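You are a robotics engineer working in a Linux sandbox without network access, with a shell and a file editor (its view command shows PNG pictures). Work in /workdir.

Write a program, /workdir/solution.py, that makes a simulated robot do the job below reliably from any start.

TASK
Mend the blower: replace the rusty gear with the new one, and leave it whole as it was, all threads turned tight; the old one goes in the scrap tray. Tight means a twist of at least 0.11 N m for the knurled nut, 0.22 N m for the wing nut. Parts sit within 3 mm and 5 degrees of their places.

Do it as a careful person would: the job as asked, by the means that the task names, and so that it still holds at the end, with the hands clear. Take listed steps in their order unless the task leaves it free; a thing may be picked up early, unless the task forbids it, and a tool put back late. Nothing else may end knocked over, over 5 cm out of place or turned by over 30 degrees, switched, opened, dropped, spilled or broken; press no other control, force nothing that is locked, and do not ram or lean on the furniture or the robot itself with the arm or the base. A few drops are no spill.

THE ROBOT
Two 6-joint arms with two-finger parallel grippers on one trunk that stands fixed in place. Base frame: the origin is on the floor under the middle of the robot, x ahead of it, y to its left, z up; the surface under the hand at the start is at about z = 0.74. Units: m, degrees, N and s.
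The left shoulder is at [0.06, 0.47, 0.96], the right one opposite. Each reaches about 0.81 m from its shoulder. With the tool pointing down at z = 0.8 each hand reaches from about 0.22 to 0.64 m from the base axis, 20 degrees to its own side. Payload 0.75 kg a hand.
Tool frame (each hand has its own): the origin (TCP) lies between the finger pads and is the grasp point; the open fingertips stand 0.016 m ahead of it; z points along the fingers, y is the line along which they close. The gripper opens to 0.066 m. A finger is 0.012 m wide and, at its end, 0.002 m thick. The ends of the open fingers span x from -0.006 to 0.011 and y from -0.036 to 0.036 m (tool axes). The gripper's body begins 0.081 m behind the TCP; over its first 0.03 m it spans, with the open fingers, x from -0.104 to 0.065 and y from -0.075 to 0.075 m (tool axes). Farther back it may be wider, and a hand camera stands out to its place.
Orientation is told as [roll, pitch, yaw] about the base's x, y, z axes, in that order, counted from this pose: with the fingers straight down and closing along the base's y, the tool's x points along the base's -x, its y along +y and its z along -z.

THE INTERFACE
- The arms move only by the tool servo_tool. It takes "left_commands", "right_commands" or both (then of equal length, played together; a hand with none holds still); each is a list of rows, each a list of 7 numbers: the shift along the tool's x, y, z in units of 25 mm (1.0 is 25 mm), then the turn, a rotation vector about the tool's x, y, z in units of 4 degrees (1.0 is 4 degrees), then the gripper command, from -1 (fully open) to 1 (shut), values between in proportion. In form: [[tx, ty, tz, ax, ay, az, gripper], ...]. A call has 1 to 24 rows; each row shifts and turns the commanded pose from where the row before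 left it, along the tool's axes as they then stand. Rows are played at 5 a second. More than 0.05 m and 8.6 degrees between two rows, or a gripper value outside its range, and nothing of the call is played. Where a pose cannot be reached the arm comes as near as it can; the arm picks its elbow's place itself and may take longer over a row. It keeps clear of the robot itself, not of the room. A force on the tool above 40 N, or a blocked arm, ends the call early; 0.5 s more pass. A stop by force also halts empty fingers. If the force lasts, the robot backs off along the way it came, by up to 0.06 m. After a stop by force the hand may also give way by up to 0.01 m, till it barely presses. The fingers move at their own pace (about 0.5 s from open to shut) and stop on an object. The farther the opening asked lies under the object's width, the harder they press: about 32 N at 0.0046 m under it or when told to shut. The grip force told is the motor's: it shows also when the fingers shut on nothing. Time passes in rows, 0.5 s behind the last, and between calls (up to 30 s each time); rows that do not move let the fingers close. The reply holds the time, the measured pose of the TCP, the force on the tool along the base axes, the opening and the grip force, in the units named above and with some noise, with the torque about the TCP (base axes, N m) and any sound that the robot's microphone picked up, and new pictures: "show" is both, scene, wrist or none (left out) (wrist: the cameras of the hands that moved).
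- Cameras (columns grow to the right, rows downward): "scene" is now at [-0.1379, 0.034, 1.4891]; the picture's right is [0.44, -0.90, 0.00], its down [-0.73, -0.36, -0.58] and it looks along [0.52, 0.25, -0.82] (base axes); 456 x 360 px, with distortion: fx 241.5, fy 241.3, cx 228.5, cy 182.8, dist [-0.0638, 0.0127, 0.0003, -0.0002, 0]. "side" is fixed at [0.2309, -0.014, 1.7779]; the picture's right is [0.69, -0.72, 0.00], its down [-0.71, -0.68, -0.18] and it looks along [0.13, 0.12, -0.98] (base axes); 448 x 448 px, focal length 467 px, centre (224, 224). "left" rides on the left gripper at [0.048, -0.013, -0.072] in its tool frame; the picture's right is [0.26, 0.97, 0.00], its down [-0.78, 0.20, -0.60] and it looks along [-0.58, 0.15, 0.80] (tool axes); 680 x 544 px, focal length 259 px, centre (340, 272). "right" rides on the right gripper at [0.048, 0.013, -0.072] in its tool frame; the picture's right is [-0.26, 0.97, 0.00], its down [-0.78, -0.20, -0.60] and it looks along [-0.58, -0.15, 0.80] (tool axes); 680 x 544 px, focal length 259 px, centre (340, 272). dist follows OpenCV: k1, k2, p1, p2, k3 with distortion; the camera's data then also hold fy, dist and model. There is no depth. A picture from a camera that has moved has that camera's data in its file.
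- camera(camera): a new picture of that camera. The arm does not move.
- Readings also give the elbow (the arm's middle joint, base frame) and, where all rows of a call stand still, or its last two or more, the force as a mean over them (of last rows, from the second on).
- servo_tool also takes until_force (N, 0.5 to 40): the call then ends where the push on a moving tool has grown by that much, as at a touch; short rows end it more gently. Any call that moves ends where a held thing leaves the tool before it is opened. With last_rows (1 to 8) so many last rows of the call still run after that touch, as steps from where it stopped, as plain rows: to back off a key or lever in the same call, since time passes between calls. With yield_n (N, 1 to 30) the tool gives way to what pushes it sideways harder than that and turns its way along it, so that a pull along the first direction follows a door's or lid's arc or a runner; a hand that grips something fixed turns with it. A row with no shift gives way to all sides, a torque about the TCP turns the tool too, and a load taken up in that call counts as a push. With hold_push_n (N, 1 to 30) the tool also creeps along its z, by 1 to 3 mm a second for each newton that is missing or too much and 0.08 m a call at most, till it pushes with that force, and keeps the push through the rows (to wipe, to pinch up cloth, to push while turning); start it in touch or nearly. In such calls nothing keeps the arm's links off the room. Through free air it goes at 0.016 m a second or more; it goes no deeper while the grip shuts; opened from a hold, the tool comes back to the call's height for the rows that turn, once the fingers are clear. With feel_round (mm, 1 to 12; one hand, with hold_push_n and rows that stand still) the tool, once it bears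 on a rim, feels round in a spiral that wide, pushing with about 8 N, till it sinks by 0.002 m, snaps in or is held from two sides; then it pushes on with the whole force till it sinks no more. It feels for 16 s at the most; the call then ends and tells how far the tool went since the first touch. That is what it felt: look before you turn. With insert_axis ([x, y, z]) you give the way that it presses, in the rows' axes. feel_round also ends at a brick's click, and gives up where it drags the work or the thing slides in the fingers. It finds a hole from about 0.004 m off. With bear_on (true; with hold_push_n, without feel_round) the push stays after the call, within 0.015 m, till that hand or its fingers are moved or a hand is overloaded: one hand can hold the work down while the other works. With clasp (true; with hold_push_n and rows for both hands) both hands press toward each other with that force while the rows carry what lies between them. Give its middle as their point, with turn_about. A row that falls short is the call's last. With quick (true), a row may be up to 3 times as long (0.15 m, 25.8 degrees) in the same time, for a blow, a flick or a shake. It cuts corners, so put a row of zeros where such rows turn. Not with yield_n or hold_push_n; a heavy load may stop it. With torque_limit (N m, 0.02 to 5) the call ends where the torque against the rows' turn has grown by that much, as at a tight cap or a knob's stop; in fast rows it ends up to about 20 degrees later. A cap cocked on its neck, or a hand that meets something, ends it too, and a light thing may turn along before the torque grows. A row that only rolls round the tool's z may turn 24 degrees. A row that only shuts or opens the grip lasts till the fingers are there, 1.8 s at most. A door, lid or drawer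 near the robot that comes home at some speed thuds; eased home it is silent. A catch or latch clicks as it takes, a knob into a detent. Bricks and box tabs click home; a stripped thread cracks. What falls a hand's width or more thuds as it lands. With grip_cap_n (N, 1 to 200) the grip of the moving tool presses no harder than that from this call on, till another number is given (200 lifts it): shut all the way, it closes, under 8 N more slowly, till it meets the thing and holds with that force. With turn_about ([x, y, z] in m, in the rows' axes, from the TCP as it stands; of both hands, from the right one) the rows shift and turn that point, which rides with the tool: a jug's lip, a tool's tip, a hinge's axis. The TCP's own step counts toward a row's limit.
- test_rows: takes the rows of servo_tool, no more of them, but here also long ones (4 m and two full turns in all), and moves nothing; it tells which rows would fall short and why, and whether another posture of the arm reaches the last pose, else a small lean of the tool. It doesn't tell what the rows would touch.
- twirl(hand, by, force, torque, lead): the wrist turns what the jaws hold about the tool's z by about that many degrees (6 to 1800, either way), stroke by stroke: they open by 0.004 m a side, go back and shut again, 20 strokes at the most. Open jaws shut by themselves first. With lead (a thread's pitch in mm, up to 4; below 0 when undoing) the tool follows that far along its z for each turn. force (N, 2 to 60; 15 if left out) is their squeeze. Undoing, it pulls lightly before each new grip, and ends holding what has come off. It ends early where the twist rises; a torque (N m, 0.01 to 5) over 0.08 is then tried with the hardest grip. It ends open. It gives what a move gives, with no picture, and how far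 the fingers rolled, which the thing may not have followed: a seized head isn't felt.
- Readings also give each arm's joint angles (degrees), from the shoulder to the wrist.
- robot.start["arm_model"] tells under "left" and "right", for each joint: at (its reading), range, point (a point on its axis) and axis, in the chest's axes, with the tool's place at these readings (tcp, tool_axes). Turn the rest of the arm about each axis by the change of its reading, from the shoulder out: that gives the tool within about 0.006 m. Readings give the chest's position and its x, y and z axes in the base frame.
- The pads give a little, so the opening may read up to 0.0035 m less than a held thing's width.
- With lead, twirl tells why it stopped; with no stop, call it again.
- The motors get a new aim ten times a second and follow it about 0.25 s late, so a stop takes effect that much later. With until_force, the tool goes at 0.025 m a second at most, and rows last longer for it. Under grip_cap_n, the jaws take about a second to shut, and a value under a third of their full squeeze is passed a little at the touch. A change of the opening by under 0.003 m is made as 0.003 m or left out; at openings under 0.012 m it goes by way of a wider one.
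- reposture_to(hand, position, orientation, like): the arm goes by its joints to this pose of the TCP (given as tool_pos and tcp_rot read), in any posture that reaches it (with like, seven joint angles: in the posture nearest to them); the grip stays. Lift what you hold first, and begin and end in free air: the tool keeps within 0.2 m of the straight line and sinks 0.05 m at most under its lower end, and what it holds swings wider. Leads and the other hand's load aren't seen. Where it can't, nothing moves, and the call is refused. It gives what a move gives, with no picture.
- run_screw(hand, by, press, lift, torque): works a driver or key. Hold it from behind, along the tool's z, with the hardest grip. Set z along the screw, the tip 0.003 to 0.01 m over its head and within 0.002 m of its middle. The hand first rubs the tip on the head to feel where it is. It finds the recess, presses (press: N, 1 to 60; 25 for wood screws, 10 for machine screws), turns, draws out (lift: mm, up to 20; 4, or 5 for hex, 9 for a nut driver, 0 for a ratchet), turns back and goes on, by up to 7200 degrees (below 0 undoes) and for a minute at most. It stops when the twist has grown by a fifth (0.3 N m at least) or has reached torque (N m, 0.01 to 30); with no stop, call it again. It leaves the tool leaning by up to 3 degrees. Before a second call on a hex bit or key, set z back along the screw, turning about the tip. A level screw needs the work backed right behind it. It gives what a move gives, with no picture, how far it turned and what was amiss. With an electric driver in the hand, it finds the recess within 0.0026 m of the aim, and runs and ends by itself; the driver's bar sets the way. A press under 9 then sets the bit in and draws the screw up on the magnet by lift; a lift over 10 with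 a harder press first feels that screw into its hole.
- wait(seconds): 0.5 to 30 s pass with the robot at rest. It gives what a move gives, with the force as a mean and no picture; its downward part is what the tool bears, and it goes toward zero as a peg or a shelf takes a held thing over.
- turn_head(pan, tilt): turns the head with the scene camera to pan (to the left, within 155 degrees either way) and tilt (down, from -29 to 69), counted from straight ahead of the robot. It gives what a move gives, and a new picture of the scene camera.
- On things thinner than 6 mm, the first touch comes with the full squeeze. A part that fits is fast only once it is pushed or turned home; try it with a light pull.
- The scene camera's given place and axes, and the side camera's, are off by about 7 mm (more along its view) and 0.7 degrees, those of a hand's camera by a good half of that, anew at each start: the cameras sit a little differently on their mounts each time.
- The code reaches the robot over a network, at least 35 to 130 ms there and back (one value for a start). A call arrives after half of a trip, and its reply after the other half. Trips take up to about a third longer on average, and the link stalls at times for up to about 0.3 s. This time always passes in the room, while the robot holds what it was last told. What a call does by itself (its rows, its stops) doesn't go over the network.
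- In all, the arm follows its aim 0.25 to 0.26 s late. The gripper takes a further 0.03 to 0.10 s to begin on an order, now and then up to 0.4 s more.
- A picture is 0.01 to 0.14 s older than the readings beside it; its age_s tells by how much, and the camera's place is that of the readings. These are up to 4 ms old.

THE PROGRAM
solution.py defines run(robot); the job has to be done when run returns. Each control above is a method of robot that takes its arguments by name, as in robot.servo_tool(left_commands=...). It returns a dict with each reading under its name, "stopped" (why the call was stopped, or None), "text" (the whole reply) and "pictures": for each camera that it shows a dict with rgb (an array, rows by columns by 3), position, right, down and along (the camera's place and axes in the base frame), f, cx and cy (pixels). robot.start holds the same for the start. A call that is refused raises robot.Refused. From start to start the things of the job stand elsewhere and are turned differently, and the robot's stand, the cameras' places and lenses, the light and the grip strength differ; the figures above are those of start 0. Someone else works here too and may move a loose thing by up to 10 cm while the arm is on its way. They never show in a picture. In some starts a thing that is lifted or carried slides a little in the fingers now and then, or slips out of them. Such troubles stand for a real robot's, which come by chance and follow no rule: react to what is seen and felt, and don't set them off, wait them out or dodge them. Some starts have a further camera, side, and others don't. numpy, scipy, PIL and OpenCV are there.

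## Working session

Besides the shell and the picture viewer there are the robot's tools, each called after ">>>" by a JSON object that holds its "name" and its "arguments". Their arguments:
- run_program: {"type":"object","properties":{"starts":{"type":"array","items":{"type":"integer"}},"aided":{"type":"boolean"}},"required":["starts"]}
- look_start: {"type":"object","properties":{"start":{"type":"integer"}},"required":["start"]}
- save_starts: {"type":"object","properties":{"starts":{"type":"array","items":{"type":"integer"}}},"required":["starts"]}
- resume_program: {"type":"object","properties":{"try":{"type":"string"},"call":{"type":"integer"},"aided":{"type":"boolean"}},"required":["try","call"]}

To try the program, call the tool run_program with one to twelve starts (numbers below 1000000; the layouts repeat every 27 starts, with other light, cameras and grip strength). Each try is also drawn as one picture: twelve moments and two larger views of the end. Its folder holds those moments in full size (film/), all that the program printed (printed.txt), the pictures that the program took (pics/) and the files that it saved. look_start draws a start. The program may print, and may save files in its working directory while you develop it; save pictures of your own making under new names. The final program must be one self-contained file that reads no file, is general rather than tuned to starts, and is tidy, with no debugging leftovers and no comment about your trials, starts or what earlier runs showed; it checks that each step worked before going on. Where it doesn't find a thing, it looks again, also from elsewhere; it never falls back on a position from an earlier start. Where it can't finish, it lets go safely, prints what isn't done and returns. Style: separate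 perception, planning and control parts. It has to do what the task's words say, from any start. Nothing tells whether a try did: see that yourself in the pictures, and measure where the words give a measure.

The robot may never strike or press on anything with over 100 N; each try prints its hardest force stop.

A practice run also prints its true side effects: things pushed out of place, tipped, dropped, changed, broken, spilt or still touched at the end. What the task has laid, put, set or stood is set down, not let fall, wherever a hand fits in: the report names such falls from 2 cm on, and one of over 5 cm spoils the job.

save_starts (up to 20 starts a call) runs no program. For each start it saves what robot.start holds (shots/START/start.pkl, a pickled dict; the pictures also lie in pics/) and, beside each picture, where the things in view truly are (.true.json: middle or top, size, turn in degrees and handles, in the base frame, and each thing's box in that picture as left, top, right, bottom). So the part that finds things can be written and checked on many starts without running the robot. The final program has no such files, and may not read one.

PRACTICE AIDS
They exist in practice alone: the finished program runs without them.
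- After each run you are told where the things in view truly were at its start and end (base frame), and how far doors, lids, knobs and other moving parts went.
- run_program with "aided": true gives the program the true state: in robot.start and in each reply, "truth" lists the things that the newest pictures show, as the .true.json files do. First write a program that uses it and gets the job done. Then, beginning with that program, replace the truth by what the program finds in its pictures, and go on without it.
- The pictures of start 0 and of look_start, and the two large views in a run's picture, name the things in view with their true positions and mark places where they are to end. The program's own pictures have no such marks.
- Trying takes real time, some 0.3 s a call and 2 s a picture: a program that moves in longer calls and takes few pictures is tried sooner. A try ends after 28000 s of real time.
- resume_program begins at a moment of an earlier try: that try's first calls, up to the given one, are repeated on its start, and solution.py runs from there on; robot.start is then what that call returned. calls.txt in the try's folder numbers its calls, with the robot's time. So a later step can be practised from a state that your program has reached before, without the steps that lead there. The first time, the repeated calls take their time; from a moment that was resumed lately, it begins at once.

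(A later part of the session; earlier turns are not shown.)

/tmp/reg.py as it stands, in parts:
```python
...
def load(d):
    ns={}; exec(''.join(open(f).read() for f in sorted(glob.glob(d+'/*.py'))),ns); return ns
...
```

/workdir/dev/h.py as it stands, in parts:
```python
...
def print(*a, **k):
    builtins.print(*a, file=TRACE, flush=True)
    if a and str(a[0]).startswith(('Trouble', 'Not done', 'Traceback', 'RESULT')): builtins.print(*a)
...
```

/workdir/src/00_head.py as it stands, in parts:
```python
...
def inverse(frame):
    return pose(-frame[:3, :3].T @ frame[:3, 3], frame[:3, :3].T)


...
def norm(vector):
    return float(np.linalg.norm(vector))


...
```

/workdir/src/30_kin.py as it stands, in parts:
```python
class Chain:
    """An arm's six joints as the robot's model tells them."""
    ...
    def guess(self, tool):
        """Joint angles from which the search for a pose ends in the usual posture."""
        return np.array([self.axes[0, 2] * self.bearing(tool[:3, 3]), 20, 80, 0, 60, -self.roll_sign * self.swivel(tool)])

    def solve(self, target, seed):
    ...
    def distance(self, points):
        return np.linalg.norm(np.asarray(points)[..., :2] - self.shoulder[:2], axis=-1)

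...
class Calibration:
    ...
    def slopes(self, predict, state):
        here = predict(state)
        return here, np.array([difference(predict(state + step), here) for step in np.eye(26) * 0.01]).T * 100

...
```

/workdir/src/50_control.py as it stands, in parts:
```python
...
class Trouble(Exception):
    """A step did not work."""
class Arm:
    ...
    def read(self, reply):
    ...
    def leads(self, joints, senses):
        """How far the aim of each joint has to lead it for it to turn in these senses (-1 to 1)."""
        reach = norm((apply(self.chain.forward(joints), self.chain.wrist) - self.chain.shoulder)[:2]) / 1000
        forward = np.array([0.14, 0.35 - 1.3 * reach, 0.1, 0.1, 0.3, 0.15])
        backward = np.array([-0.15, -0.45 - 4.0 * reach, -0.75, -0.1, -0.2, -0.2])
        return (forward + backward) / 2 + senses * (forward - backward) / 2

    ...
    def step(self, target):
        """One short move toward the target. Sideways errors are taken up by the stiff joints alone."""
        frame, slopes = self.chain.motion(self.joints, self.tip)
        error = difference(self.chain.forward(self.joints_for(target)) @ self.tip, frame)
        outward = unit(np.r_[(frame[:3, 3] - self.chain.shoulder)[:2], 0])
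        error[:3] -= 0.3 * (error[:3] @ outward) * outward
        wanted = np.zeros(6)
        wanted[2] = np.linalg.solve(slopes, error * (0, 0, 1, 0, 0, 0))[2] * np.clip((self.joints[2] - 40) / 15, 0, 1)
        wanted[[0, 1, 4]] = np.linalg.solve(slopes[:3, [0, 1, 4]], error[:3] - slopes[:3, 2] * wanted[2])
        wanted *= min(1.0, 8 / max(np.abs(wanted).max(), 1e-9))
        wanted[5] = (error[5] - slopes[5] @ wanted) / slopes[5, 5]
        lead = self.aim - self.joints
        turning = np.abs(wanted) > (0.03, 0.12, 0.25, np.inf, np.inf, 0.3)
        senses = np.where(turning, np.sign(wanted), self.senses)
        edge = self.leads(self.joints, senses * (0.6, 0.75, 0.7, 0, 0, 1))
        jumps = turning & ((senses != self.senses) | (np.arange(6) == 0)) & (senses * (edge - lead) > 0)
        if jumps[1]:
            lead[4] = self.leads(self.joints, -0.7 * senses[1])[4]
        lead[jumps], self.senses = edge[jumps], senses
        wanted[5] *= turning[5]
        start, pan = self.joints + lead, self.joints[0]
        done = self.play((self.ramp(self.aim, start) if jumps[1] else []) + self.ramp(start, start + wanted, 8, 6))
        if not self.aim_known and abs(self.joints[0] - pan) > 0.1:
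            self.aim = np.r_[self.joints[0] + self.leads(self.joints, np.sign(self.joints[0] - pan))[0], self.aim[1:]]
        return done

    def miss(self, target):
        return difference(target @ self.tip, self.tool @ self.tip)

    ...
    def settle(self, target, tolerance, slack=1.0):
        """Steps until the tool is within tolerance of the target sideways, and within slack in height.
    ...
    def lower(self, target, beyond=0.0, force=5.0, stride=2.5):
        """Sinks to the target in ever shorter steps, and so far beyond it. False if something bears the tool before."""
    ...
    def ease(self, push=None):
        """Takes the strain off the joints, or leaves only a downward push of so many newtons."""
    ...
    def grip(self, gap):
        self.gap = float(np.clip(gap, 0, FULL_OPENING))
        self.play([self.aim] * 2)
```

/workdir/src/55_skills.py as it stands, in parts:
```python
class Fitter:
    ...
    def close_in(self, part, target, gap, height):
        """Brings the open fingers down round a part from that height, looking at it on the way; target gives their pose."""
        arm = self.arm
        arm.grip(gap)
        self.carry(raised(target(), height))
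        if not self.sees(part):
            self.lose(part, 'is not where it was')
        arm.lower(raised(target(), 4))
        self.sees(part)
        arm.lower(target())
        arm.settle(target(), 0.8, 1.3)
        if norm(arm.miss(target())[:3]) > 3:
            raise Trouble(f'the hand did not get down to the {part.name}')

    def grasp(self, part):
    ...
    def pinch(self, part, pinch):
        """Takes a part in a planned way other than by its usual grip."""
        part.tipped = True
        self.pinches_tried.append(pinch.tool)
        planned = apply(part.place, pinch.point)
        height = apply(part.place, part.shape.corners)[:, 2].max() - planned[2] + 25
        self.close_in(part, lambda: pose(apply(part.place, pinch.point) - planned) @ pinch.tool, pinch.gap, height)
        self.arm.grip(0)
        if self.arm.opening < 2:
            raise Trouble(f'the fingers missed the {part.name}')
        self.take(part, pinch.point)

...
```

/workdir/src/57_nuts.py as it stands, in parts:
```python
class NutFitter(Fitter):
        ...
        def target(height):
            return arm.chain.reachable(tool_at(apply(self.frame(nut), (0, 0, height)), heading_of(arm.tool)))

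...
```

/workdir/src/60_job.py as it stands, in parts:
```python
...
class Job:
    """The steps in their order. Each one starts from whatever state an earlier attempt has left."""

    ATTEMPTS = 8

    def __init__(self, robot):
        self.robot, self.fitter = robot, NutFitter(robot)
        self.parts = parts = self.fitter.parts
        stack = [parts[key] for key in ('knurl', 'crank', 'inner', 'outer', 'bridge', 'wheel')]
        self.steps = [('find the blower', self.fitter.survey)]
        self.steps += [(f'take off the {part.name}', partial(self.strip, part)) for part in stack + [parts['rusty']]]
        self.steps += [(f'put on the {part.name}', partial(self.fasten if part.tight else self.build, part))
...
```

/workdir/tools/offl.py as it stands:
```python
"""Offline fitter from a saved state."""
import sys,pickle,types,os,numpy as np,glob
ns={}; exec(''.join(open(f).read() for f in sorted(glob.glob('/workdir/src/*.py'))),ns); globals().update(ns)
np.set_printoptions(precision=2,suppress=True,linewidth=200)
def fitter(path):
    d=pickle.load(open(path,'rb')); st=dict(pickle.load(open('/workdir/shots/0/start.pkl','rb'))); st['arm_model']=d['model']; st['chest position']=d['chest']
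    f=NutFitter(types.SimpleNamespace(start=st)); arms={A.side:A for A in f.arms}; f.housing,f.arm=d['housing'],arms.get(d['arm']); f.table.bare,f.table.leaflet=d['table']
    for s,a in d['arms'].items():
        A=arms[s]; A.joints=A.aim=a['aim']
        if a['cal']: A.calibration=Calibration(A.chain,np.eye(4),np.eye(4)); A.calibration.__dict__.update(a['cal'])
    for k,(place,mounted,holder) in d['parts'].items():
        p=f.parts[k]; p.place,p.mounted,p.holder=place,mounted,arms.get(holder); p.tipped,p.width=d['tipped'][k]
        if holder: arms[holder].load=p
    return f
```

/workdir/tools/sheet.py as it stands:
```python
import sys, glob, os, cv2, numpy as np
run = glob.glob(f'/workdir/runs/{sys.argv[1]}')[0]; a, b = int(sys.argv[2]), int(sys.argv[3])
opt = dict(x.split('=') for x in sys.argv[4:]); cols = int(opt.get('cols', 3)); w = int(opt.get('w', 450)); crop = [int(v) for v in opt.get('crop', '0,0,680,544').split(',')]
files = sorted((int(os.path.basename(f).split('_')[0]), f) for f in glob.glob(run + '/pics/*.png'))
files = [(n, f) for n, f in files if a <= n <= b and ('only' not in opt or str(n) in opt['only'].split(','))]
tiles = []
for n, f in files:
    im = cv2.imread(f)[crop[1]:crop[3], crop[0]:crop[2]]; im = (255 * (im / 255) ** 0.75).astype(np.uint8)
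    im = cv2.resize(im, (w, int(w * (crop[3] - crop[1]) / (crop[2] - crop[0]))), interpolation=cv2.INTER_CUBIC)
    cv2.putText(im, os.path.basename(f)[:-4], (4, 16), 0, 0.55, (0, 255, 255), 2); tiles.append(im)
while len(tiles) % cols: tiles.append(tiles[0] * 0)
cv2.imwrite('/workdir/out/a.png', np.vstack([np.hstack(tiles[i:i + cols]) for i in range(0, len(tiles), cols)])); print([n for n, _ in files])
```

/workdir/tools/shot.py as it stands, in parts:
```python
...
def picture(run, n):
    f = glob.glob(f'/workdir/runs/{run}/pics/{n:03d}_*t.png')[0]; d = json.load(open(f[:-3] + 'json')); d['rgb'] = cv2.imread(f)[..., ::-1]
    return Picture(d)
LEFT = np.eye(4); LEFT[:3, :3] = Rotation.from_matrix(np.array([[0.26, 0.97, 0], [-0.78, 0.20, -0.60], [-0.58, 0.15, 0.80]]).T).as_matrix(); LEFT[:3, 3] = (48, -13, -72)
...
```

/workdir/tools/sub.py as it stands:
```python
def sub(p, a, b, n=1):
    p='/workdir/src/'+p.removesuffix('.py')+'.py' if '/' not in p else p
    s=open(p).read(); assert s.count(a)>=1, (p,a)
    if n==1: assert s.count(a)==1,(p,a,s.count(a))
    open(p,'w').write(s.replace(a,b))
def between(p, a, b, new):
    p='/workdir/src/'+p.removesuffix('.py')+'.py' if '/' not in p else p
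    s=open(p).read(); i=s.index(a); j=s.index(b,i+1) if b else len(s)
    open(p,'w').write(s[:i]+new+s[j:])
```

View /workdir/out/a.png

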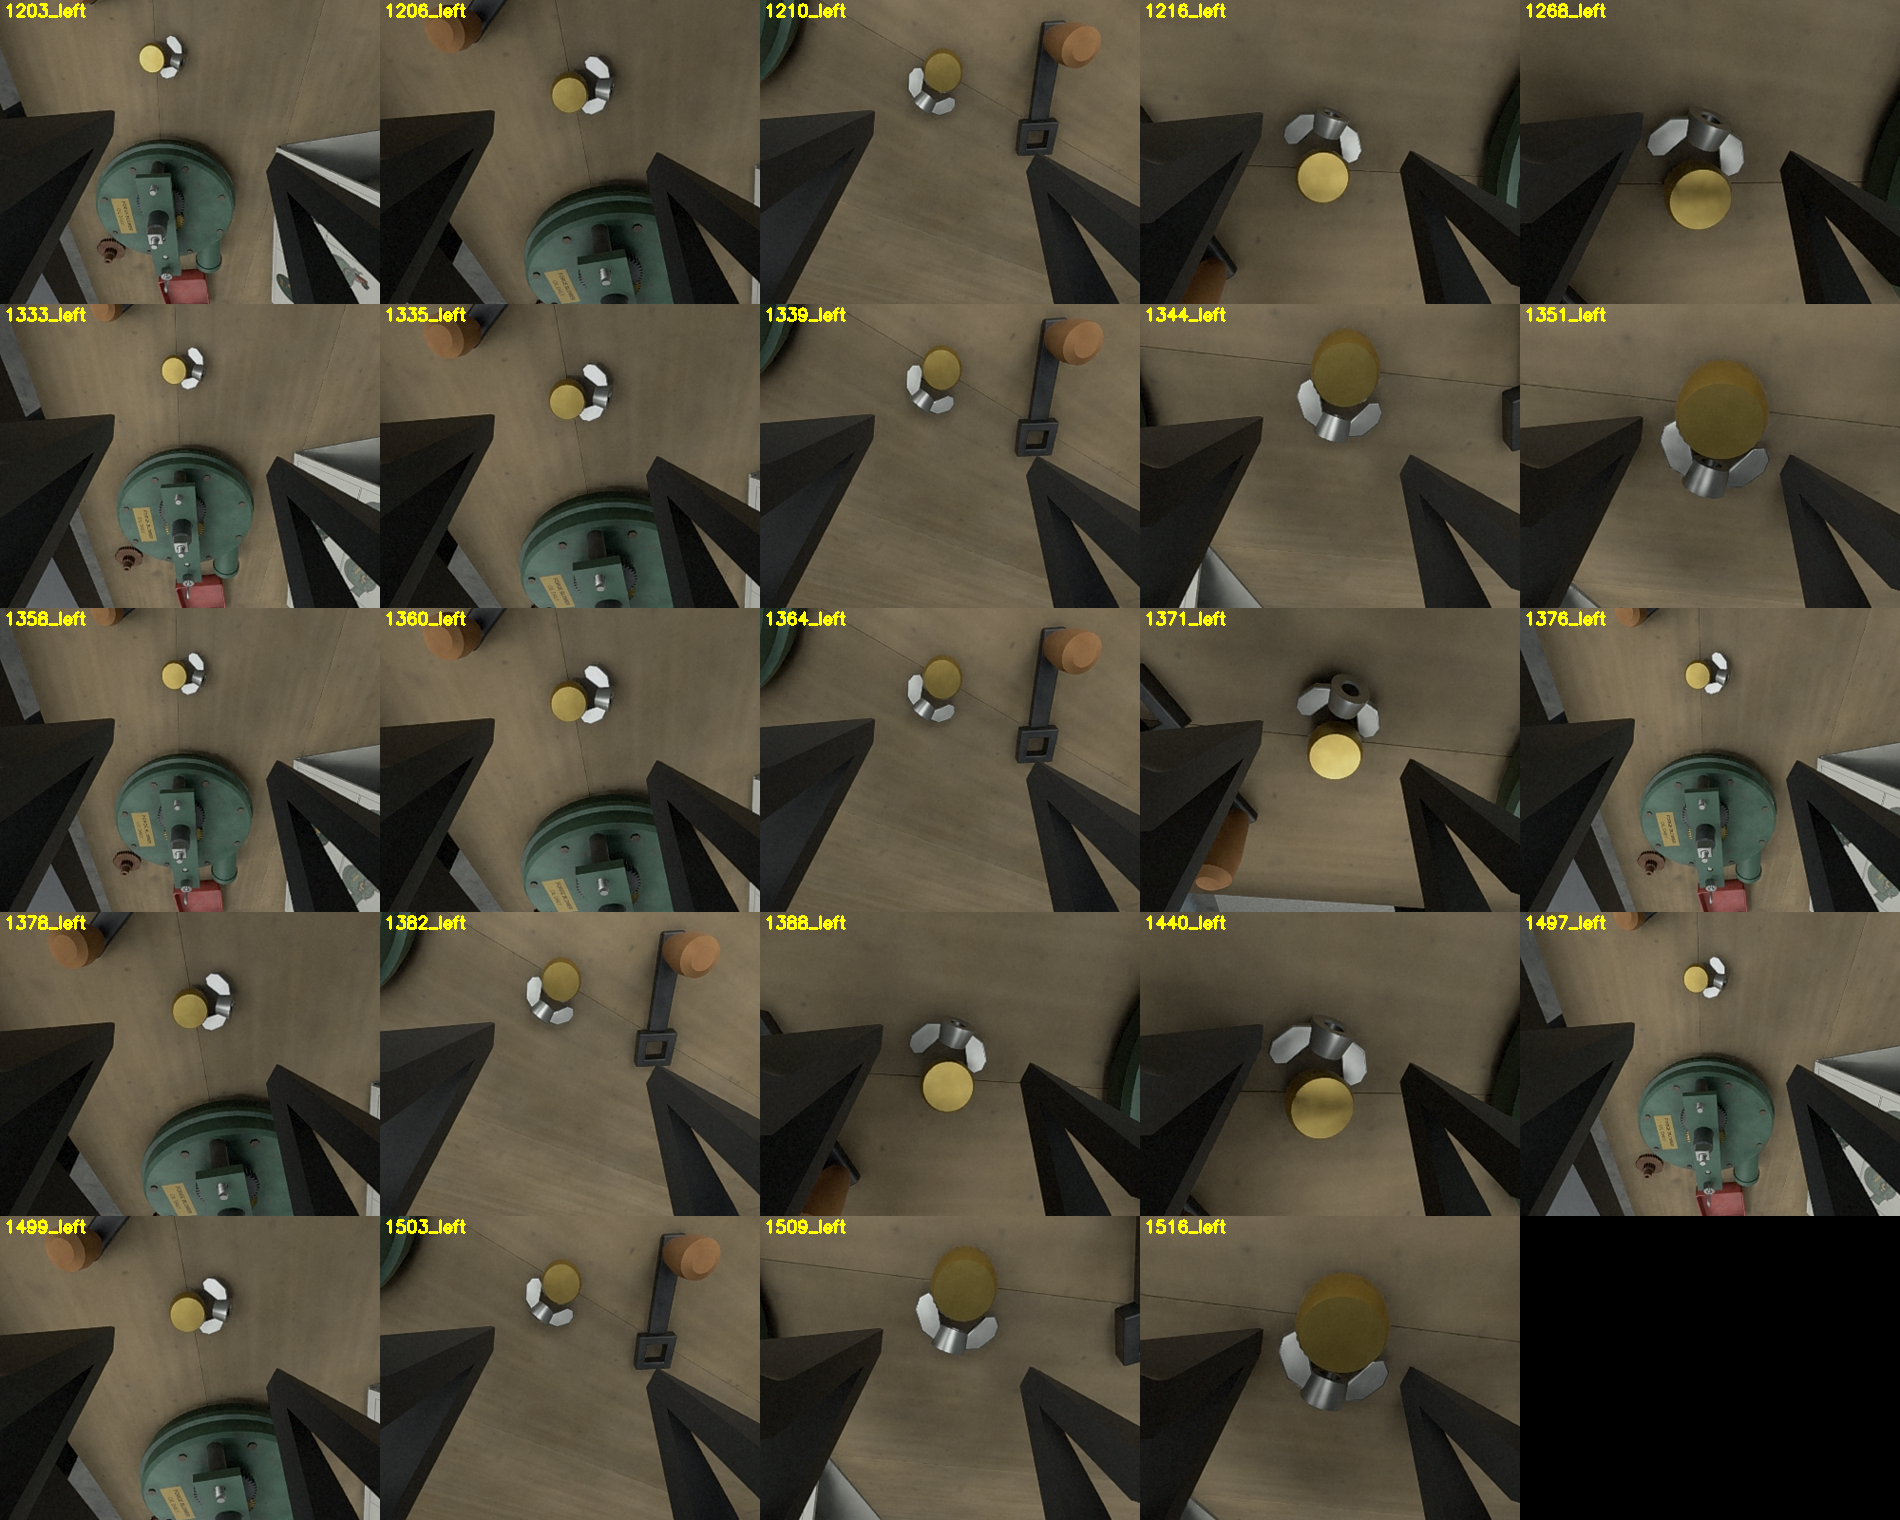

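```bash
cd /workdir && cat src/40_plan.py
```

```text
# ======================================================================================
# Planning
# ======================================================================================

SWIVEL_LIMIT = 170.0
UPRIGHT_REACH, FAR_REACH, DECK_EDGE = 595.0, 650.0, 200.0
SEARCH_OFFSETS = np.vstack([(0, 0), ring(0.6, 4), ring(1.0, 4, start=45)])


def choose_arm(arms, housing, part):
    """The arm that does a part: the one nearest to the blower, unless the part's seat is too far for it."""
    main = min(arms, key=lambda arm: arm.chain.distance(housing[:3, 3]))
    if part.seat is None and part.place is None:
        return main
    point = part.place[:3, 3] if part.seat is None else apply(housing, part.seat[:3, 3])
    return min(arms, key=lambda arm: max(arm.chain.distance(point), UPRIGHT_REACH) - 10 * (arm is main))


def lies_in_tray(part, tray):
    return bool((np.abs(apply(inverse(tray.place), part.place[:3, 3])[:2]) < (45, 25)).all())


def obstacle_points(calibration, parts, table, but=None, whole=False):
    """Points on all that stands on the table, but for one part; if whole, also on the blower as it will be."""
    bodies = [(HOUSING, calibration.housing)] + [(part.shape, part.frame(calibration)) for part in parts
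                                                 if part is not but and part.place is not None and not part.holder]
    bodies += [(part.shape, calibration.housing @ part.seat) for part in parts if whole and part.seat is not None]
    return np.vstack([apply(frame, np.vstack([shape.points[::3], shape.corners[::3]])) for shape, frame in bodies]
                     + [table.leaflet_points()])


def off_pads(points):
    """How far points (in the tool's frame) lie outside the fingers' outline, as seen along the jaws; below 0 inside."""
    x, back = points[:, 0], FINGERTIP - points[:, 2]
    return np.max([-2 - 0.35 * back - x, x - 7.9 - 0.21 * back, -back, back - 51], axis=0)


def finger_room(points, inner, outer):
    """The least distance of points (in the tool's frame) from the fingers, as these go from one opening to another."""
    y, back = np.abs(points[:, 1]), FINGERTIP - points[:, 2]
    return float(np.max([off_pads(points), inner / 2 - y, y - outer / 2 - 1.9 - 0.42 * back], axis=0).min(initial=100))


def clearance(tool, gap, obstacles):
    """The least distance between the gripper and the obstacle points, but for those on the tool's axis or at its tips."""
    boxes = np.array([[(-30, gap / 2 + 5, -81), (24, gap / 2 + 28, -35)],
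                      [(24, 0, -110), (75, 40, -58)], [(-104, 0, -250), (65, 75, -81)]])
    points = apply(inverse(tool), obstacles)
    points = points[(points[:, 2] < 10) & (np.abs(np.linalg.norm(points[:, :2], axis=1) - 100) < 86)]
    points[:, 1] = np.abs(points[:, 1])
    outside = np.maximum(np.maximum(boxes[:, 0] - points[:, None], points[:, None] - boxes[:, 1]), 0)
    return float(np.linalg.norm(outside, axis=2).min(initial=finger_room(points, gap, gap)))


def merit(arm, tool, gap, obstacles):
    """How well a pose suits an arm: room round the gripper, little rolling, and level jaws where it must lean."""
    swivel, leaning = arm.chain.swivel(tool), arm.chain.reachable(tool)
    slant = math.degrees(math.asin(abs(leaning[2, 1])))
    return min(clearance(leaning, gap, obstacles), 20) - 0.015 * abs(swivel - arm.swivel) - slant \
        - 100 * (abs(swivel) > SWIVEL_LIMIT - 6)


def grip_pose(part, frame, heading):
    """The tool's pose for gripping a part that lies at this pose; flat sides set the heading up to a half turn."""
    if part.period >= 180:
        heading += wrap(yaw_of(frame) - heading, 180)
    return tool_at(apply(frame, (0, 0, part.grip.z)), heading)


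def choose_grip(arm, part, obstacles):
    """The heading to grip a part with, such that it can also be put on its seat."""
    frame, seat = part.frame(arm.calibration), arm.calibration.housing @ part.seat

    def worth(angle):
        value = merit(arm, grip_pose(part, frame, yaw_of(frame) + angle), part.grip.gap, obstacles)
        if part.period == 360:
            at_seat = arm.chain.swivel(grip_pose(part, seat, yaw_of(seat) + angle))
            value -= 100 * (abs(at_seat) > SWIVEL_LIMIT - 6)
        return value

    return yaw_of(frame) + max(range(0, 360, 180 if part.period >= 180 else 15), key=worth)


def hemmed_in(arm, part, obstacles):
    """Whether there is no room for the gripper to take a standing part by its usual grip."""
    tool = grip_pose(part, part.place, choose_grip(arm, part, obstacles))
    return clearance(arm.chain.reachable(tool), part.grip.gap, obstacles) < 1.5


def choose_yaw(arm, part, frame, obstacles):
    """Of the poses that equal this one for the held part, the one that suits the arm best."""
    frames = [frame @ upright(0, 0, 0, yaw) for yaw in range(0, 360, part.period or 15)]
    return max(frames, key=lambda option: merit(arm, option @ inverse(part.place), part.grip.gap, obstacles))


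def ground_room(tool, gap, floor):
    """How far the fingertips stay above the floor (a height for each point), or the gripper's body beyond a margin."""
    corners = [(-2, gap / 2 + 2, FINGERTIP), (7.9, gap / 2 + 2, FINGERTIP), (-104, 75, -81), (65, 75, -81), (75, 40, -58)]
    points = apply(tool, np.vstack([corners, np.multiply(corners, (1, -1, 1))]))
    return float((points[:, 2] - floor(points) - np.tile([0, 0, 10, 10, 6], 2)).min())


def stance(part, place):
    """The tool's pose over the origin at which a part, held at this place, stands as upright as the gripper can lean."""
    top = TOOL_DOWN @ place[:3, 2]
    for lean in np.linspace(min(tilt_of(TOOL_DOWN @ place[:3, :3]), 48), 0, 13):
        tool = part.resting(turn(unit(np.cross(top, UP)) * lean) @ TOOL_DOWN @ place[:3, :3]) @ inverse(place)
        if abs(tool[2, 1]) < 0.42 and ground_room(tool, FULL_OPENING, lambda _: 0.0) > -3:
            break
    return tool


def holds_of(part):
    """A tipped part's holds in the base frame, each with what speaks against it; the last ones just span it."""
    for spin in range(0, 360, part.period if part.period > 90 else 15):
        frame = part.place @ upright(0, 0, 0, spin)
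        for point, line, width in part.holds:
            if abs((line := frame[:3, :3] @ line)[2]) < 0.6:
                yield Hold(apply(frame, point), line, width), 50 * abs(line[2]) + 0.3 * norm(point - part.middle)
    corners, middle = apply(part.place, part.shape.corners), apply(part.place, part.middle)
    for line in at_height(ring(1, 18)[:9], 0):
        along = (corners - middle) @ line
        point = np.r_[(middle + line * (along.min() + along.max()) / 2)[:2], corners[:, 2].min() + 4]
        if np.ptp(along) < FULL_OPENING - 8:
            yield Hold(point, line, np.ptp(along)), 70


# The tool's pose for taking a tipped part, the point of the part that it pinches, and the opening to come with.
Pinch = namedtuple('Pinch', 'tool point gap')


def approaches(part, tried):
    """The ways to come at a tipped part with level jaws, cheapest first: cost, the tool's pose and the hold."""
    options = []
    for (hold, cost), half_turn, lean in product(holds_of(part), (-90, 90), range(-45, 46, 9)):
        heading = math.degrees(math.atan2(hold.line[1], hold.line[0])) + half_turn
        axes = tool_at((0, 0, 0), heading)[:3, :3] @ turn((0, lean, 0))
        tool = pose(hold.point - axes @ (3, 0, FINGERTIP - 5), axes)
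        place = inverse(tool) @ part.place
        cost += max(tilt_of(stance(part, place) @ place) - 12, 0) + 0.2 * abs(lean)
        options.append((cost + 20 * sum(norm(difference(tool, other)) < 20 for other in tried), tool, hold))
    return sorted(options, key=lambda option: option[0])


def choose_pinch(arm, part, obstacles, tried):
    """The best way to take a tipped part and stand it up, unlike the tool's poses tried before; None if there is none."""
    own = apply(part.place, np.vstack([part.shape.points, part.shape.corners])[::2])
    distances = np.linalg.norm(obstacles[:, :2] - own[:, :2].mean(axis=0), axis=1)
    near = np.vstack([own, obstacles[distances < part.radius + 70]])
    passed = np.vstack([near - UP * height for height in (0, 4, 8, 13, 19, 26, 35, 45)])
    around = np.vstack([obstacles[::2] - UP * height for height in (0, 30, 60)])
    floor, least, best = partial(ground, housing=arm.calibration.housing), math.inf, None
    for cost, first, hold in approaches(part, tried):
        if cost >= least or (cost := cost + arm.chain.strain(first)) >= least:
            continue
        ends = hold.point + np.outer((-0.5, 0.5), hold.line) * hold.width
        for aside, deeper, gap in product((0, -3, 3), (0, 3, 8), (min(hold.width + 16, FULL_OPENING), FULL_OPENING)):
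            tool = first @ pose((aside, 0, deeper))
            tool = raised(tool, max(1 - ground_room(tool, gap, floor), 0))
            bite = -off_pads(apply(inverse(tool), ends)).max()
            if bite < -0.5:
                continue
            beside = apply(inverse(tool), near)
            beside = beside[np.abs(beside[:, 1]) > hold.width / 2 + 1.5]
            room = min(finger_room(beside, 0, gap), finger_room(apply(inverse(tool), passed), gap, gap))
            total = cost + 5 * max(4 - room, 0) + 3 * max(6 - bite, 0) + gap / 20
            if room > 0.5 and total < least and clearance(tool, gap, around) > 0.5:
                least, best = total, Pinch(tool, apply(inverse(part.place), hold.point), gap)
    return best


def spare_room(table, room, part, middles, yaws):
    """The gap that would be left round a part with its middle at each of these places on the table."""
    length, radius = np.ptp(part.shape.corners[:, :2], axis=0) / 2
    spine = np.linspace(radius - length, length - radius, 2 + int(max(length - radius, 0) / 7))
    along = np.stack([np.cos(np.radians(yaws)), np.sin(np.radians(yaws))], axis=-1)
    return room[table.cells(middles[:, None, :2] + spine[:, None] * along[:, None])].min(axis=1) - radius


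def choose_parking(arm, taker, part, table, obstacles):
    """A pose on the bare table for the held part, if possible one from where the taker (an arm) can pick it up."""
    room, tool = table.room(obstacles), stance(part, part.place)
    spots = table.points[(room.ravel() > 20) & (table.points[:, 0] > DECK_EDGE + 40)]
    seat = apply(arm.calibration.housing, part.seat[:3, 3])
    cost = np.linalg.norm(spots[:, :2] - seat[:2], axis=1) / 100 + np.maximum(DECK_EDGE + 110 - spots[:, 0], 0) / 10
    for chain in (arm.chain, taker.chain):
        distance = chain.distance(spots)
        cost += np.maximum(np.abs(distance - 390) - 70, 0) / 80 + np.maximum(distance - 580, 0) / 8
    options = []
    for swivel in range(-150, 151, 30):
        headings = arm.chain.bearing(spots) + swivel
        spare = spare_room(table, room, part, spots, headings + yaw_of(tool @ part.place))
        slant = np.maximum(arm.chain.distance(spots) - 580, 0) * abs(math.sin(math.radians(swivel)))
        rolling = abs(swivel - arm.swivel) / 200 + 0.5 * (abs(swivel) > 120)
        total = cost + np.maximum(45 - spare, 0) / 5 + slant / 10 + rolling
        fits = (spare > 12) & (arm.chain.distance(spots) < 615)
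        options += zip(total[fits], spots[fits], headings[fits])
    least, best = math.inf, None
    for total, spot, heading in sorted(options, key=lambda option: option[0])[:1500]:
        there = upright(*spot, heading) @ tool
        if total < least and (tilt_of(tool) > 170 or arm.chain.strain(there) < 4):
            gap = min(clearance(arm.chain.reachable(there), FULL_OPENING if part.tipped else part.grip.gap, obstacles),
                      clearance(tool_at(spot + UP * part.grip.z, heading), part.grip.gap, obstacles))
            if gap > 7 and (total := total + max(16 - gap, 0)) < least:
                least, best = total, there @ part.place
    return best


def lookouts(chain):
    """Poses from which a hand camera sees the arm's side of the table."""
    side = np.sign(chain.shoulder[1])
    return [tool_at((x, side * y, 1050), side * heading)
            for x, y, heading in ((300, 420, 0), (300, 200, -10), (400, 400, -80), (400, 300, 80), (450, 560, -60))]


def vantage(chain, point, height, swivel=0.0):
    """A pose at that height from which the hand camera sees a point, as near over it as the arm easily gets."""
    bearing, distance = chain.bearing(point), np.clip(chain.distance(point) - 20, 240, 560 - 0.3 * height)
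    position = chain.shoulder[:2] + distance * np.array([math.cos(math.radians(bearing)), math.sin(math.radians(bearing))])
    return tool_at((*position, TABLE_TOP + height), bearing + swivel)


def shows_well(tool, point):
    """Whether a point lies in the hand camera's picture and not behind a finger."""
    x, y, z = apply(inverse(tool), point)
    return -0.45 * z < x < 0.45 * z and (abs(y) < 0.2 * z or x > 0.05 * z)
```

```bash
cd /workdir && export PYTHONPATH=tools:$PYTHONPATH && cat src/30_kin.py | sed -n 1,100p; python - <<'EOF'
from shot import *
st=pickle.load(open('shots/0/start.pkl','rb')); ch=Chain(st,'left'); print(ch.limits.T)
for n in (1210,1216,1268,1333,1344,1351,1371,1388,1440,1509,1516):
    p=picture('069_start2051',n); T=p.told@inverse(LEFT); j=ch.solve(T,ch.guess(T)); print(n,T[:3,3],'z',T[:3,2],'y',T[:3,1],j, 'dist %.0f'%ch.distance(T[:3,3]))
EOF
sed -n '1165,1172p;1210,1222p;1272,1300p' runs/069_start2051/calls.txt | tr '\n' ';'
```

```text
class Chain:
    """An arm's six joints as the robot's model tells them."""

    JOINTS = [0, 1, 3, 4, 5, 6]

    def __init__(self, start, side):
        model, chest = start['arm_model'][side], np.asarray(start['chest position'], float)
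        self.zero = np.array(model['at'], float)[self.JOINTS]
        self.limits = np.array(model['range'], float)[self.JOINTS]
        self.points = (np.array(model['point'], float)[self.JOINTS] + chest) * 1000
        self.axes = unit(np.array(model['axis'], float)[self.JOINTS])
        self.tool = pose((np.asarray(model['tcp']) + chest) * 1000,
                         Rotation.from_matrix(np.array(model['tool_axes']).T).as_matrix())
        self.shoulder, self.roll_sign = self.points[1], np.sign(self.axes[5] @ self.tool[:3, 2])
        self.points[5], self.axes[5] = self.tool[:3, 3], self.roll_sign * self.tool[:3, 2]
        self.crosses = np.array([np.cross(np.eye(3), axis) for axis in self.axes])
        self.wrist = apply(inverse(self.tool), self.points[4])
        self.span = norm(self.points[2] - self.shoulder) + norm(self.points[4] - self.points[2])

    def motion(self, joints, tip=np.eye(4)):
        """The pose of the tool (or of a tip that rides on it), and the nudge that a degree of each joint gives it."""
        frame, axes, points = np.eye(4), [], []
        for axis, point, cross, angle in zip(self.axes, self.points, self.crosses, np.radians(joints - self.zero)):
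            axes.append(frame[:3, :3] @ axis)
            points.append(apply(frame, point))
            rotation = np.eye(3) + math.sin(angle) * cross + (1 - math.cos(angle)) * cross @ cross
            frame = frame @ pose(point - rotation @ point, rotation)
        frame = frame @ self.tool @ tip
        return frame, np.vstack([np.radians(np.cross(axes, frame[:3, 3] - points)).T, np.transpose(axes)])

    def forward(self, joints):
        return self.motion(joints)[0]

    def guess(self, tool):
        """Joint angles from which the search for a pose ends in the usual posture."""
        return np.array([self.axes[0, 2] * self.bearing(tool[:3, 3]), 20, 80, 0, 60, -self.roll_sign * self.swivel(tool)])

    def solve(self, target, seed):
        joints = np.array(seed, float)
        for _ in range(40):
            frame, slopes = self.motion(joints)
            step = np.linalg.solve(slopes.T @ slopes + 1e-4 * np.eye(6), slopes.T @ difference(target, frame))
            joints += step * min(1.0, 15 / max(np.abs(step).max(), 1e-9))
            if np.abs(step).max() < 1e-3:
                break
        return joints

    def bearing(self, points):
        offset = np.asarray(points)[..., :2] - self.shoulder[:2]
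        return np.degrees(np.arctan2(offset[..., 1], offset[..., 0]))

    def distance(self, points):
        return np.linalg.norm(np.asarray(points)[..., :2] - self.shoulder[:2], axis=-1)

    def swivel(self, tool):
        """About how far the wrist is rolled at this pose, counter-clockwise from above."""
        return wrap(heading_of(tool) - self.bearing(tool[:3, 3]))

    def strain(self, tool):
        """How awkward a leaning pose is, with the rise from it; infinite if it is beyond the joints."""
        strain = 0.0
        for frame in (tool, raised(tool, TABLE_TOP + 230 - tool[2, 3])):
            if norm(apply(frame, self.wrist) - self.shoulder) > self.span - 16:
                return math.inf
            joints = self.solve(frame, self.guess(frame))
            if (np.abs(joints - self.limits.mean(axis=1)) > np.ptp(self.limits, axis=1) / 2 - 7).any() \
                    or joints[4] < 15 or abs(joints[3]) > 80:
                return math.inf
            strain = max(strain, (30 - joints[4]) / 2, (abs(joints[3]) - 55) / 4)
        return strain

    def reachable(self, tool, tip=np.eye(4)):
        """The pose, leaned about its tip as little as keeps the elbow a little bent."""
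        axis = unit(np.cross(tool[:3, 3] - self.shoulder, UP))
        for angle in np.arange(0, 50, 0.2):
            leaning = nudged(tool @ tip, np.r_[0, 0, 0, axis * angle]) @ inverse(tip)
            if norm(apply(leaning, self.wrist) - self.shoulder) <= self.span - 16:
                break
        return leaning


class Calibration:
    """Learns from sightings of the housing where an arm's tool and camera truly are (a Kalman filter)."""

    OFFSET, SAG, LOCAL, MOUNT, HOUSING = slice(0, 6), slice(6, 8), slice(8, 14), slice(14, 20), slice(20, 26)
    LOCAL_SPREAD = np.array([0.1, 0.12, 0.15, 0.25, 0.25, 0.25])

    def __init__(self, chain, mount, housing):
        self.chain, self.told_mount, self.first_housing = chain, mount, housing
        self.state, self.last_joints = np.zeros(26), None
        self.covariance = np.diag(np.r_[1.5, 1.5, 1.5, 4, 3, 3, 0.7, 0.7, self.LOCAL_SPREAD,
                                        4, 4, 4, 0.4, 0.4, 0.4, 30, 30, 1, 0.02, 0.02, 8] ** 2)

    @property
    def mount(self):
        return nudged(self.told_mount, self.state[self.MOUNT])

    @property
[[-175. -104.    2. -175. -105. -175.]
 [ 175.   70.  178.  175.  126.  175.]]
1210 [359.17 252.82 874.04] z [-0.01  0.08 -1.  ] y [-0.07  0.99  0.08] [ 37.73  13.69 109.5   -3.66  59.82  43.76] dist 370
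1216 [370.76 237.27 796.66] z [ 0.47 -0.05 -0.88] y [-0.32 -0.94 -0.12] [ 45.91  18.36 129.2  -60.79  20.49 -98.83] dist 388
1268 [374.6  236.62 765.6 ] z [ 0.38 -0.19 -0.91] y [-0.33 -0.94  0.06] [ 39.37  22.9  129.85 -63.09   6.08 -97.48] dist 392
1333 [377.53 253.78 978.57] z [-0.    0.09 -1.  ] y [ 0.92 -0.39 -0.04] [ 36.37   8.46  95.13  -4.07  79.51 -76.17] dist 384
1344 [375.08 240.76 794.84] z [ 0.15  0.03 -0.99] y [0.33 0.94 0.08] [ 39.54  22.35 115.56 -11.23  37.19  28.22] dist 390
1351 [374.42 241.09 757.06] z [ 0.14  0.01 -0.99] y [0.34 0.94 0.06] [ 38.98  27.76 116.35 -11.13  30.52  28.32] dist 389
1371 [368.8  243.81 794.48] z [-0.01  0.08 -1.  ] y [-0.33 -0.94 -0.07] [  37.83   25.31  109.71   -4.03   48.33 -158.46] dist 383
1388 [369.27 240.1  797.02] z [ 0.46 -0.03 -0.88] y [-0.3  -0.95 -0.12] [ 45.96  18.13 129.33 -59.39  21.23 -99.3 ] dist 385
1440 [373.53 236.82 765.32] z [ 0.39 -0.17 -0.91] y [-0.32 -0.95  0.04] [ 40.2   22.97 129.77 -65.12   7.6  -94.32] dist 391
1509 [372.7  240.77 797.52] z [ 0.15  0.03 -0.99] y [0.32 0.94 0.08] [ 39.92  21.75 115.92 -11.65  37.55  29.75] dist 388
1516 [374.65 240.88 755.96] z [ 0.14  0.01 -0.99] y [0.33 0.94 0.06] [ 39.04  27.92 116.39 -11.46  30.2   29.27] dist 389
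1165 1325.6 s servo_tool;1166 1326.3 s servo_tool;1167 1327.2 s servo_tool;1168 1328.0 s servo_tool;1169 1328.8 s servo_tool;1170 1329.6 s servo_tool;1171 1330.3 s servo_tool;1172 1331.1 s servo_tool;1210 1362.2 s servo_tool;1211 1362.9 s servo_tool;1212 1363.7 s servo_tool;1213 1364.5 s servo_tool;1214 1365.3 s servo_tool;1215 1366.1 s servo_tool;1216 1366.9 s servo_tool;1217 1367.6 s servo_tool;1218 1368.4 s servo_tool;1219 1369.2 s servo_tool;1220 1370.0 s servo_tool;1221 1370.8 s servo_tool;1222 1371.5 s servo_tool;1272 1424.3 s servo_tool;1273 1424.3 s camera;1274 1425.7 s servo_tool;1275 1430.1 s servo_tool;1276 1431.6 s servo_tool;1277 1431.7 s camera;1278 1438.6 s servo_tool;1279 1440.0 s servo_tool;1280 1441.6 s servo_tool;1281 1443.9 s servo_tool;1282 1444.0 s camera;1283 1445.3 s servo_tool;1284 1446.3 s servo_tool;1285 1447.0 s servo_tool;1286 1447.9 s servo_tool;1287 1448.8 s servo_tool;1288 1449.6 s servo_tool;1289 1449.7 s camera;1290 1450.6 s servo_tool;1291 1451.4 s servo_tool;1292 1452.3 s servo_tool;1293 1454.9 s servo_tool;1294 1455.9 s servo_tool;1295 1459.3 s servo_tool;1296 1459.4 s camera;1297 1467.2 s servo_tool;1298 1467.2 s camera;1299 1468.6 s servo_tool;1300 1473.0 s servo_tool;
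```

```bash
cd /workdir && export PYTHONPATH=tools:$PYTHONPATH && ls tools dev && python - <<'EOF'
from sub import *
sub('50_control','''        wanted = np.zeros(6)
        wanted[2] = np.linalg.solve(slopes, error * (0, 0, 1, 0, 0, 0))[2] * np.clip((self.joints[2] - 40) / 15, 0, 1)
        wanted[[0, 1, 4]] = np.linalg.solve(slopes[:3, [0, 1, 4]], error[:3] - slopes[:3, 2] * wanted[2])
''','''        wanted, bent = np.zeros(6), np.clip((self.joints[2] - 40) / 15, 0, 1)
        wanted[2:4] = bent * np.linalg.solve(slopes, error * (0, 0, 1, 0, 0, 0))[2:4]
        wanted[[0, 1, 4]] = np.linalg.solve(slopes[:3, [0, 1, 4]], (error - slopes @ wanted)[:3])
''')
sub('55_skills','''        if norm(arm.miss(target())[:3]) > 3:
            raise Trouble(f'the hand did not get down to the {part.name}')
''','''        if norm(arm.miss(target())[:3] / (3, 3, 9 if part.tipped else 3)) > 1:
            raise Trouble(f'the hand did not get down to the {part.name}')
''')
sub('55_skills','''pinch.gap, height)
        self.arm.grip(0)
''','''pinch.gap, height)
        self.arm.ease()
        self.arm.grip(0)
''')
sub('60_job','ATTEMPTS = 8','ATTEMPTS = 14')
EOF
cat > /tmp/t7.py <<'EOF'
from offl import *
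import importlib
def arm_ns(srcdir):
    n={}; exec(''.join(open(f).read() for f in sorted(glob.glob(srcdir+'/*.py'))),n); return n
st=pickle.load(open('shots/0/start.pkl','rb'))
for name,n in (('old',arm_ns('old/src_w15')),('new',arm_ns('src'))):
  for j0 in ([45.91,18.36,129.2,-60.79,20.49,-98.83],[39.54,22.35,115.56,-11.23,37.19,28.22],[30,30,100,40,25,0],[30,35,80,-4,65,0],[30,25,120,-70,30,0]):
    A=n['Arm'](None,'left') if False else n['Arm'](types.SimpleNamespace(start=st),'left')
    A.calibration=n['Calibration'](A.chain,np.eye(4),np.eye(4)); A.joints=np.array(j0,float); A.aim=A.joints+A.leads(A.joints,np.zeros(6)); A.aim_known=True; cnt=[0]
    def play(aims,A=A,cnt=cnt):
        cnt[0]+=1; A.aim=aims[-1]; hi=A.leads(A.joints,np.ones(6)); lo=A.leads(A.joints,-np.ones(6)); A.joints=np.clip(A.joints,A.aim-hi,A.aim-lo); return True
    A.play=play; A.moments=np.array([0,0.,0]); A.reach=0.4
    T=n['raised'](A.tool,-35); r=A.lower(T); c=cnt[0]; A.settle(T,0.8,1.3)
    print(name,j0,r,c,cnt[0]-c,A.miss(T),A.joints)
EOF
python /tmp/t7.py
```

```text
dev:
base.py
e1.py
e2.py
e3.py
e4.py
e5.py
e6.py
e7.py
full.py
geo.py
h.py
kin.py
map.py
res.py
w1.py
w2.py
w3.py
w4.py
w5.py
x0.py
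x1.py
x2.py
x2b.py
x3.py
x4.py
x5.py
y1.py
y2.py

tools:
common.py
crop.py
dr.py
dr2.py
draw.py
ex.py
fing.py
geofit.py
held.py
lay.py
ld.py
lead.py
lead2.py
mk.sh
mont.py
offl.py
ortho.py
parts_fit.py
pin.py
plot.py
rec.py
rec2.py
rec3.py
rec4.py
replay.py
sfm.py
sheet.py
shot.py
show.py
sq.py
srch.py
srch2.py
srch3.py
st2.py
sub.py
summ.py
tr.sh
v.py
zc.py
zoom.py
zw.py
old [45.91, 18.36, 129.2, -60.79, 20.49, -98.83] True 6 0 [ 0.12 -0.1   0.03  5.89 -5.6  -0.01] [ 41.23  23.61 129.2  -60.79   9.75 -98.83]
old [39.54, 22.35, 115.56, -11.23, 37.19, 28.22] True 6 0 [ 0.01 -0.01  0.    0.65 -0.54  0.23] [ 39.08  27.53 115.91 -11.23  31.55  28.22]
old [30, 30, 100, 40, 25, 0] True 6 0 [ 0.   -0.   -0.   -2.66  1.63 -0.13] [ 31.24  34.05 100.49  40.    19.48  -1.5 ]
old [30, 35, 80, -4, 65, 0] True 6 0 [ 0.   -0.   -0.    0.19  0.02  0.24] [29.94 38.14 81.71 -4.   60.02  0.  ]
old [30, 25, 120, -70, 30, 0] True 5 0 [ 0.35 -0.15 -0.68  7.14 -3.77  0.17] [ 26.14  28.76 120.   -70.    20.28   1.15]
new [45.91, 18.36, 129.2, -60.79, 20.49, -98.83] True 5 0 [ 0.3  -0.26 -0.6   0.18 -0.16  0.  ] [ 45.78  24.64 129.2  -77.48  17.97 -81.17]
new [39.54, 22.35, 115.56, -11.23, 37.19, 28.22] True 6 0 [ 0.1   0.12  0.    0.04 -0.02  0.09] [ 39.54  27.58 115.91 -12.86  31.7   30.14]
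new [30, 30, 100, 40, 25, 0] True 6 0 [-0.02 -0.04  0.    0.07  0.   -0.01] [ 29.97  34.43 100.47  48.13  21.49  -8.81]
new [30, 35, 80, -4, 65, 0] True 6 0 [ 0.   -0.   -0.    0.14  0.07  0.01] [29.97 38.14 81.71 -4.09 60.02  0.3 ]
new [30, 25, 120, -70, 30, 0] True 5 0 [ 0.51 -0.23 -0.27  1.15 -0.29 -0.  ] [ 29.48  30.42 120.   -79.4   27.28  10.89]
```

```bash
cd /workdir && export PYTHONPATH=tools:$PYTHONPATH && ls runs/069_start2041/pics | grep right.png | tr '\n' ' '; python tools/sheet.py 069_start2041 1370 1600 cols=7 w=270 crop=140,60,540,400
```

```text
000_right.png 1292_right.png 1294_right.png 1296_right.png 1298_right.png 1300_right.png 1304_right.png 1310_right.png 1315_right.png 1321_right.png 1327_right.png 1336_right.png 1338_right.png 1342_right.png 1347_right.png 1352_right.png 1355_right.png 1362_right.png 1367_right.png 1368_right.png 1377_right.png 1379_right.png 1383_right.png 1388_right.png 1393_right.png 1396_right.png 1403_right.png 1412_right.png 1417_right.png 1419_right.png 1423_right.png 1426_right.png 1432_right.png 1438_right.png 1443_right.png 1445_right.png 1454_right.png 1456_right.png 1457_right.png [1377, 1379, 1383, 1388, 1393, 1396, 1403, 1412, 1417, 1419, 1423, 1426, 1432, 1438, 1443, 1445, 1454, 1456, 1457]
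```

View /workdir/out/a.png

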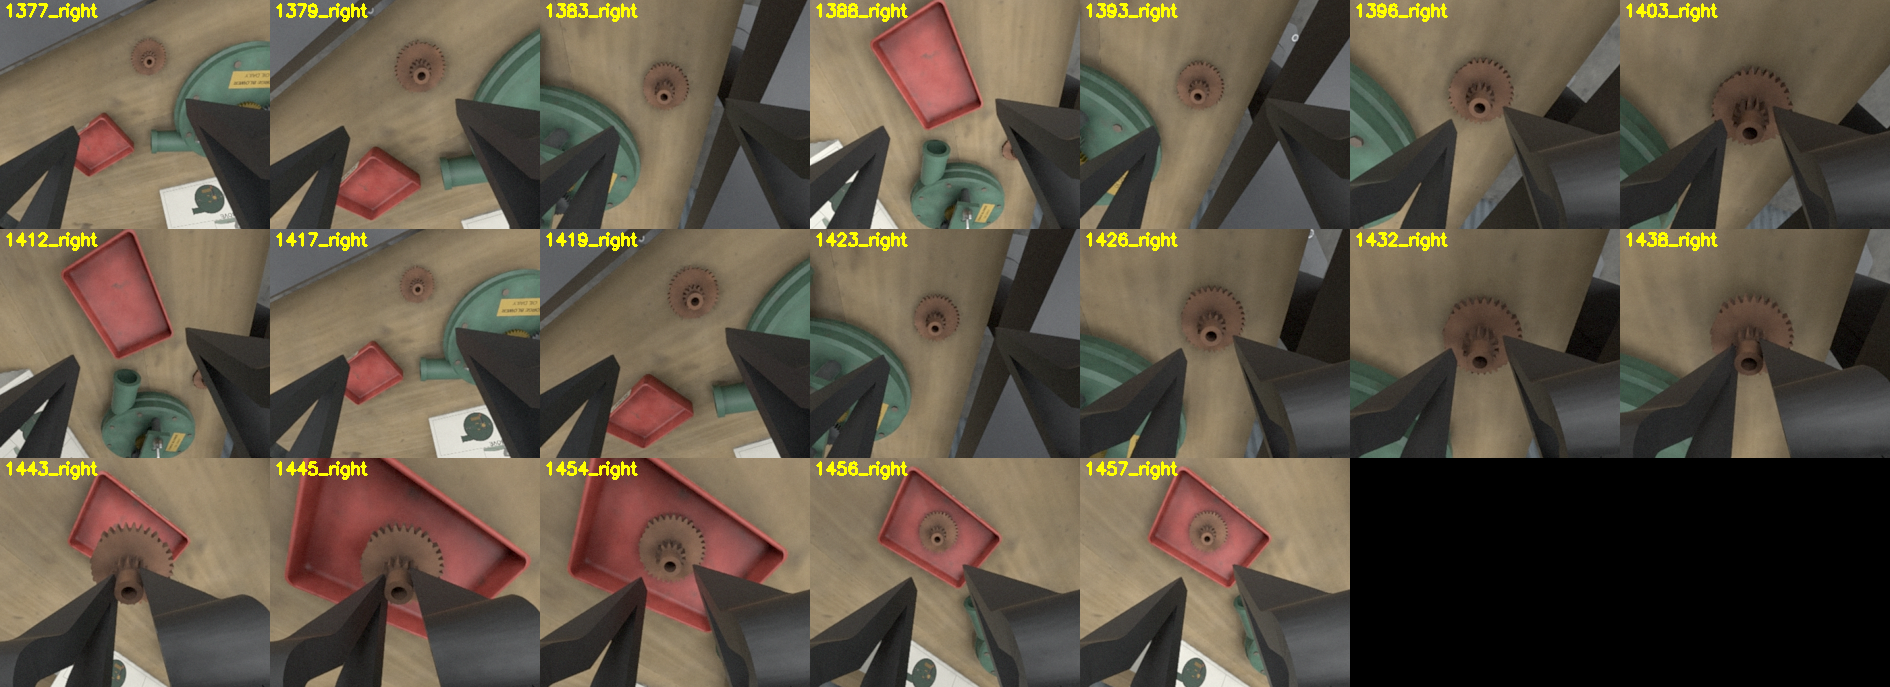

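```bash
cd /workdir && export PYTHONPATH=tools:$PYTHONPATH && python tools/sheet.py 069_start2047 935 1060 cols=7 w=270 crop=180,100,500,380
```

```text
[935, 946, 958, 959, 971, 980, 988, 1000, 1013, 1022, 1031, 1041, 1051]
```

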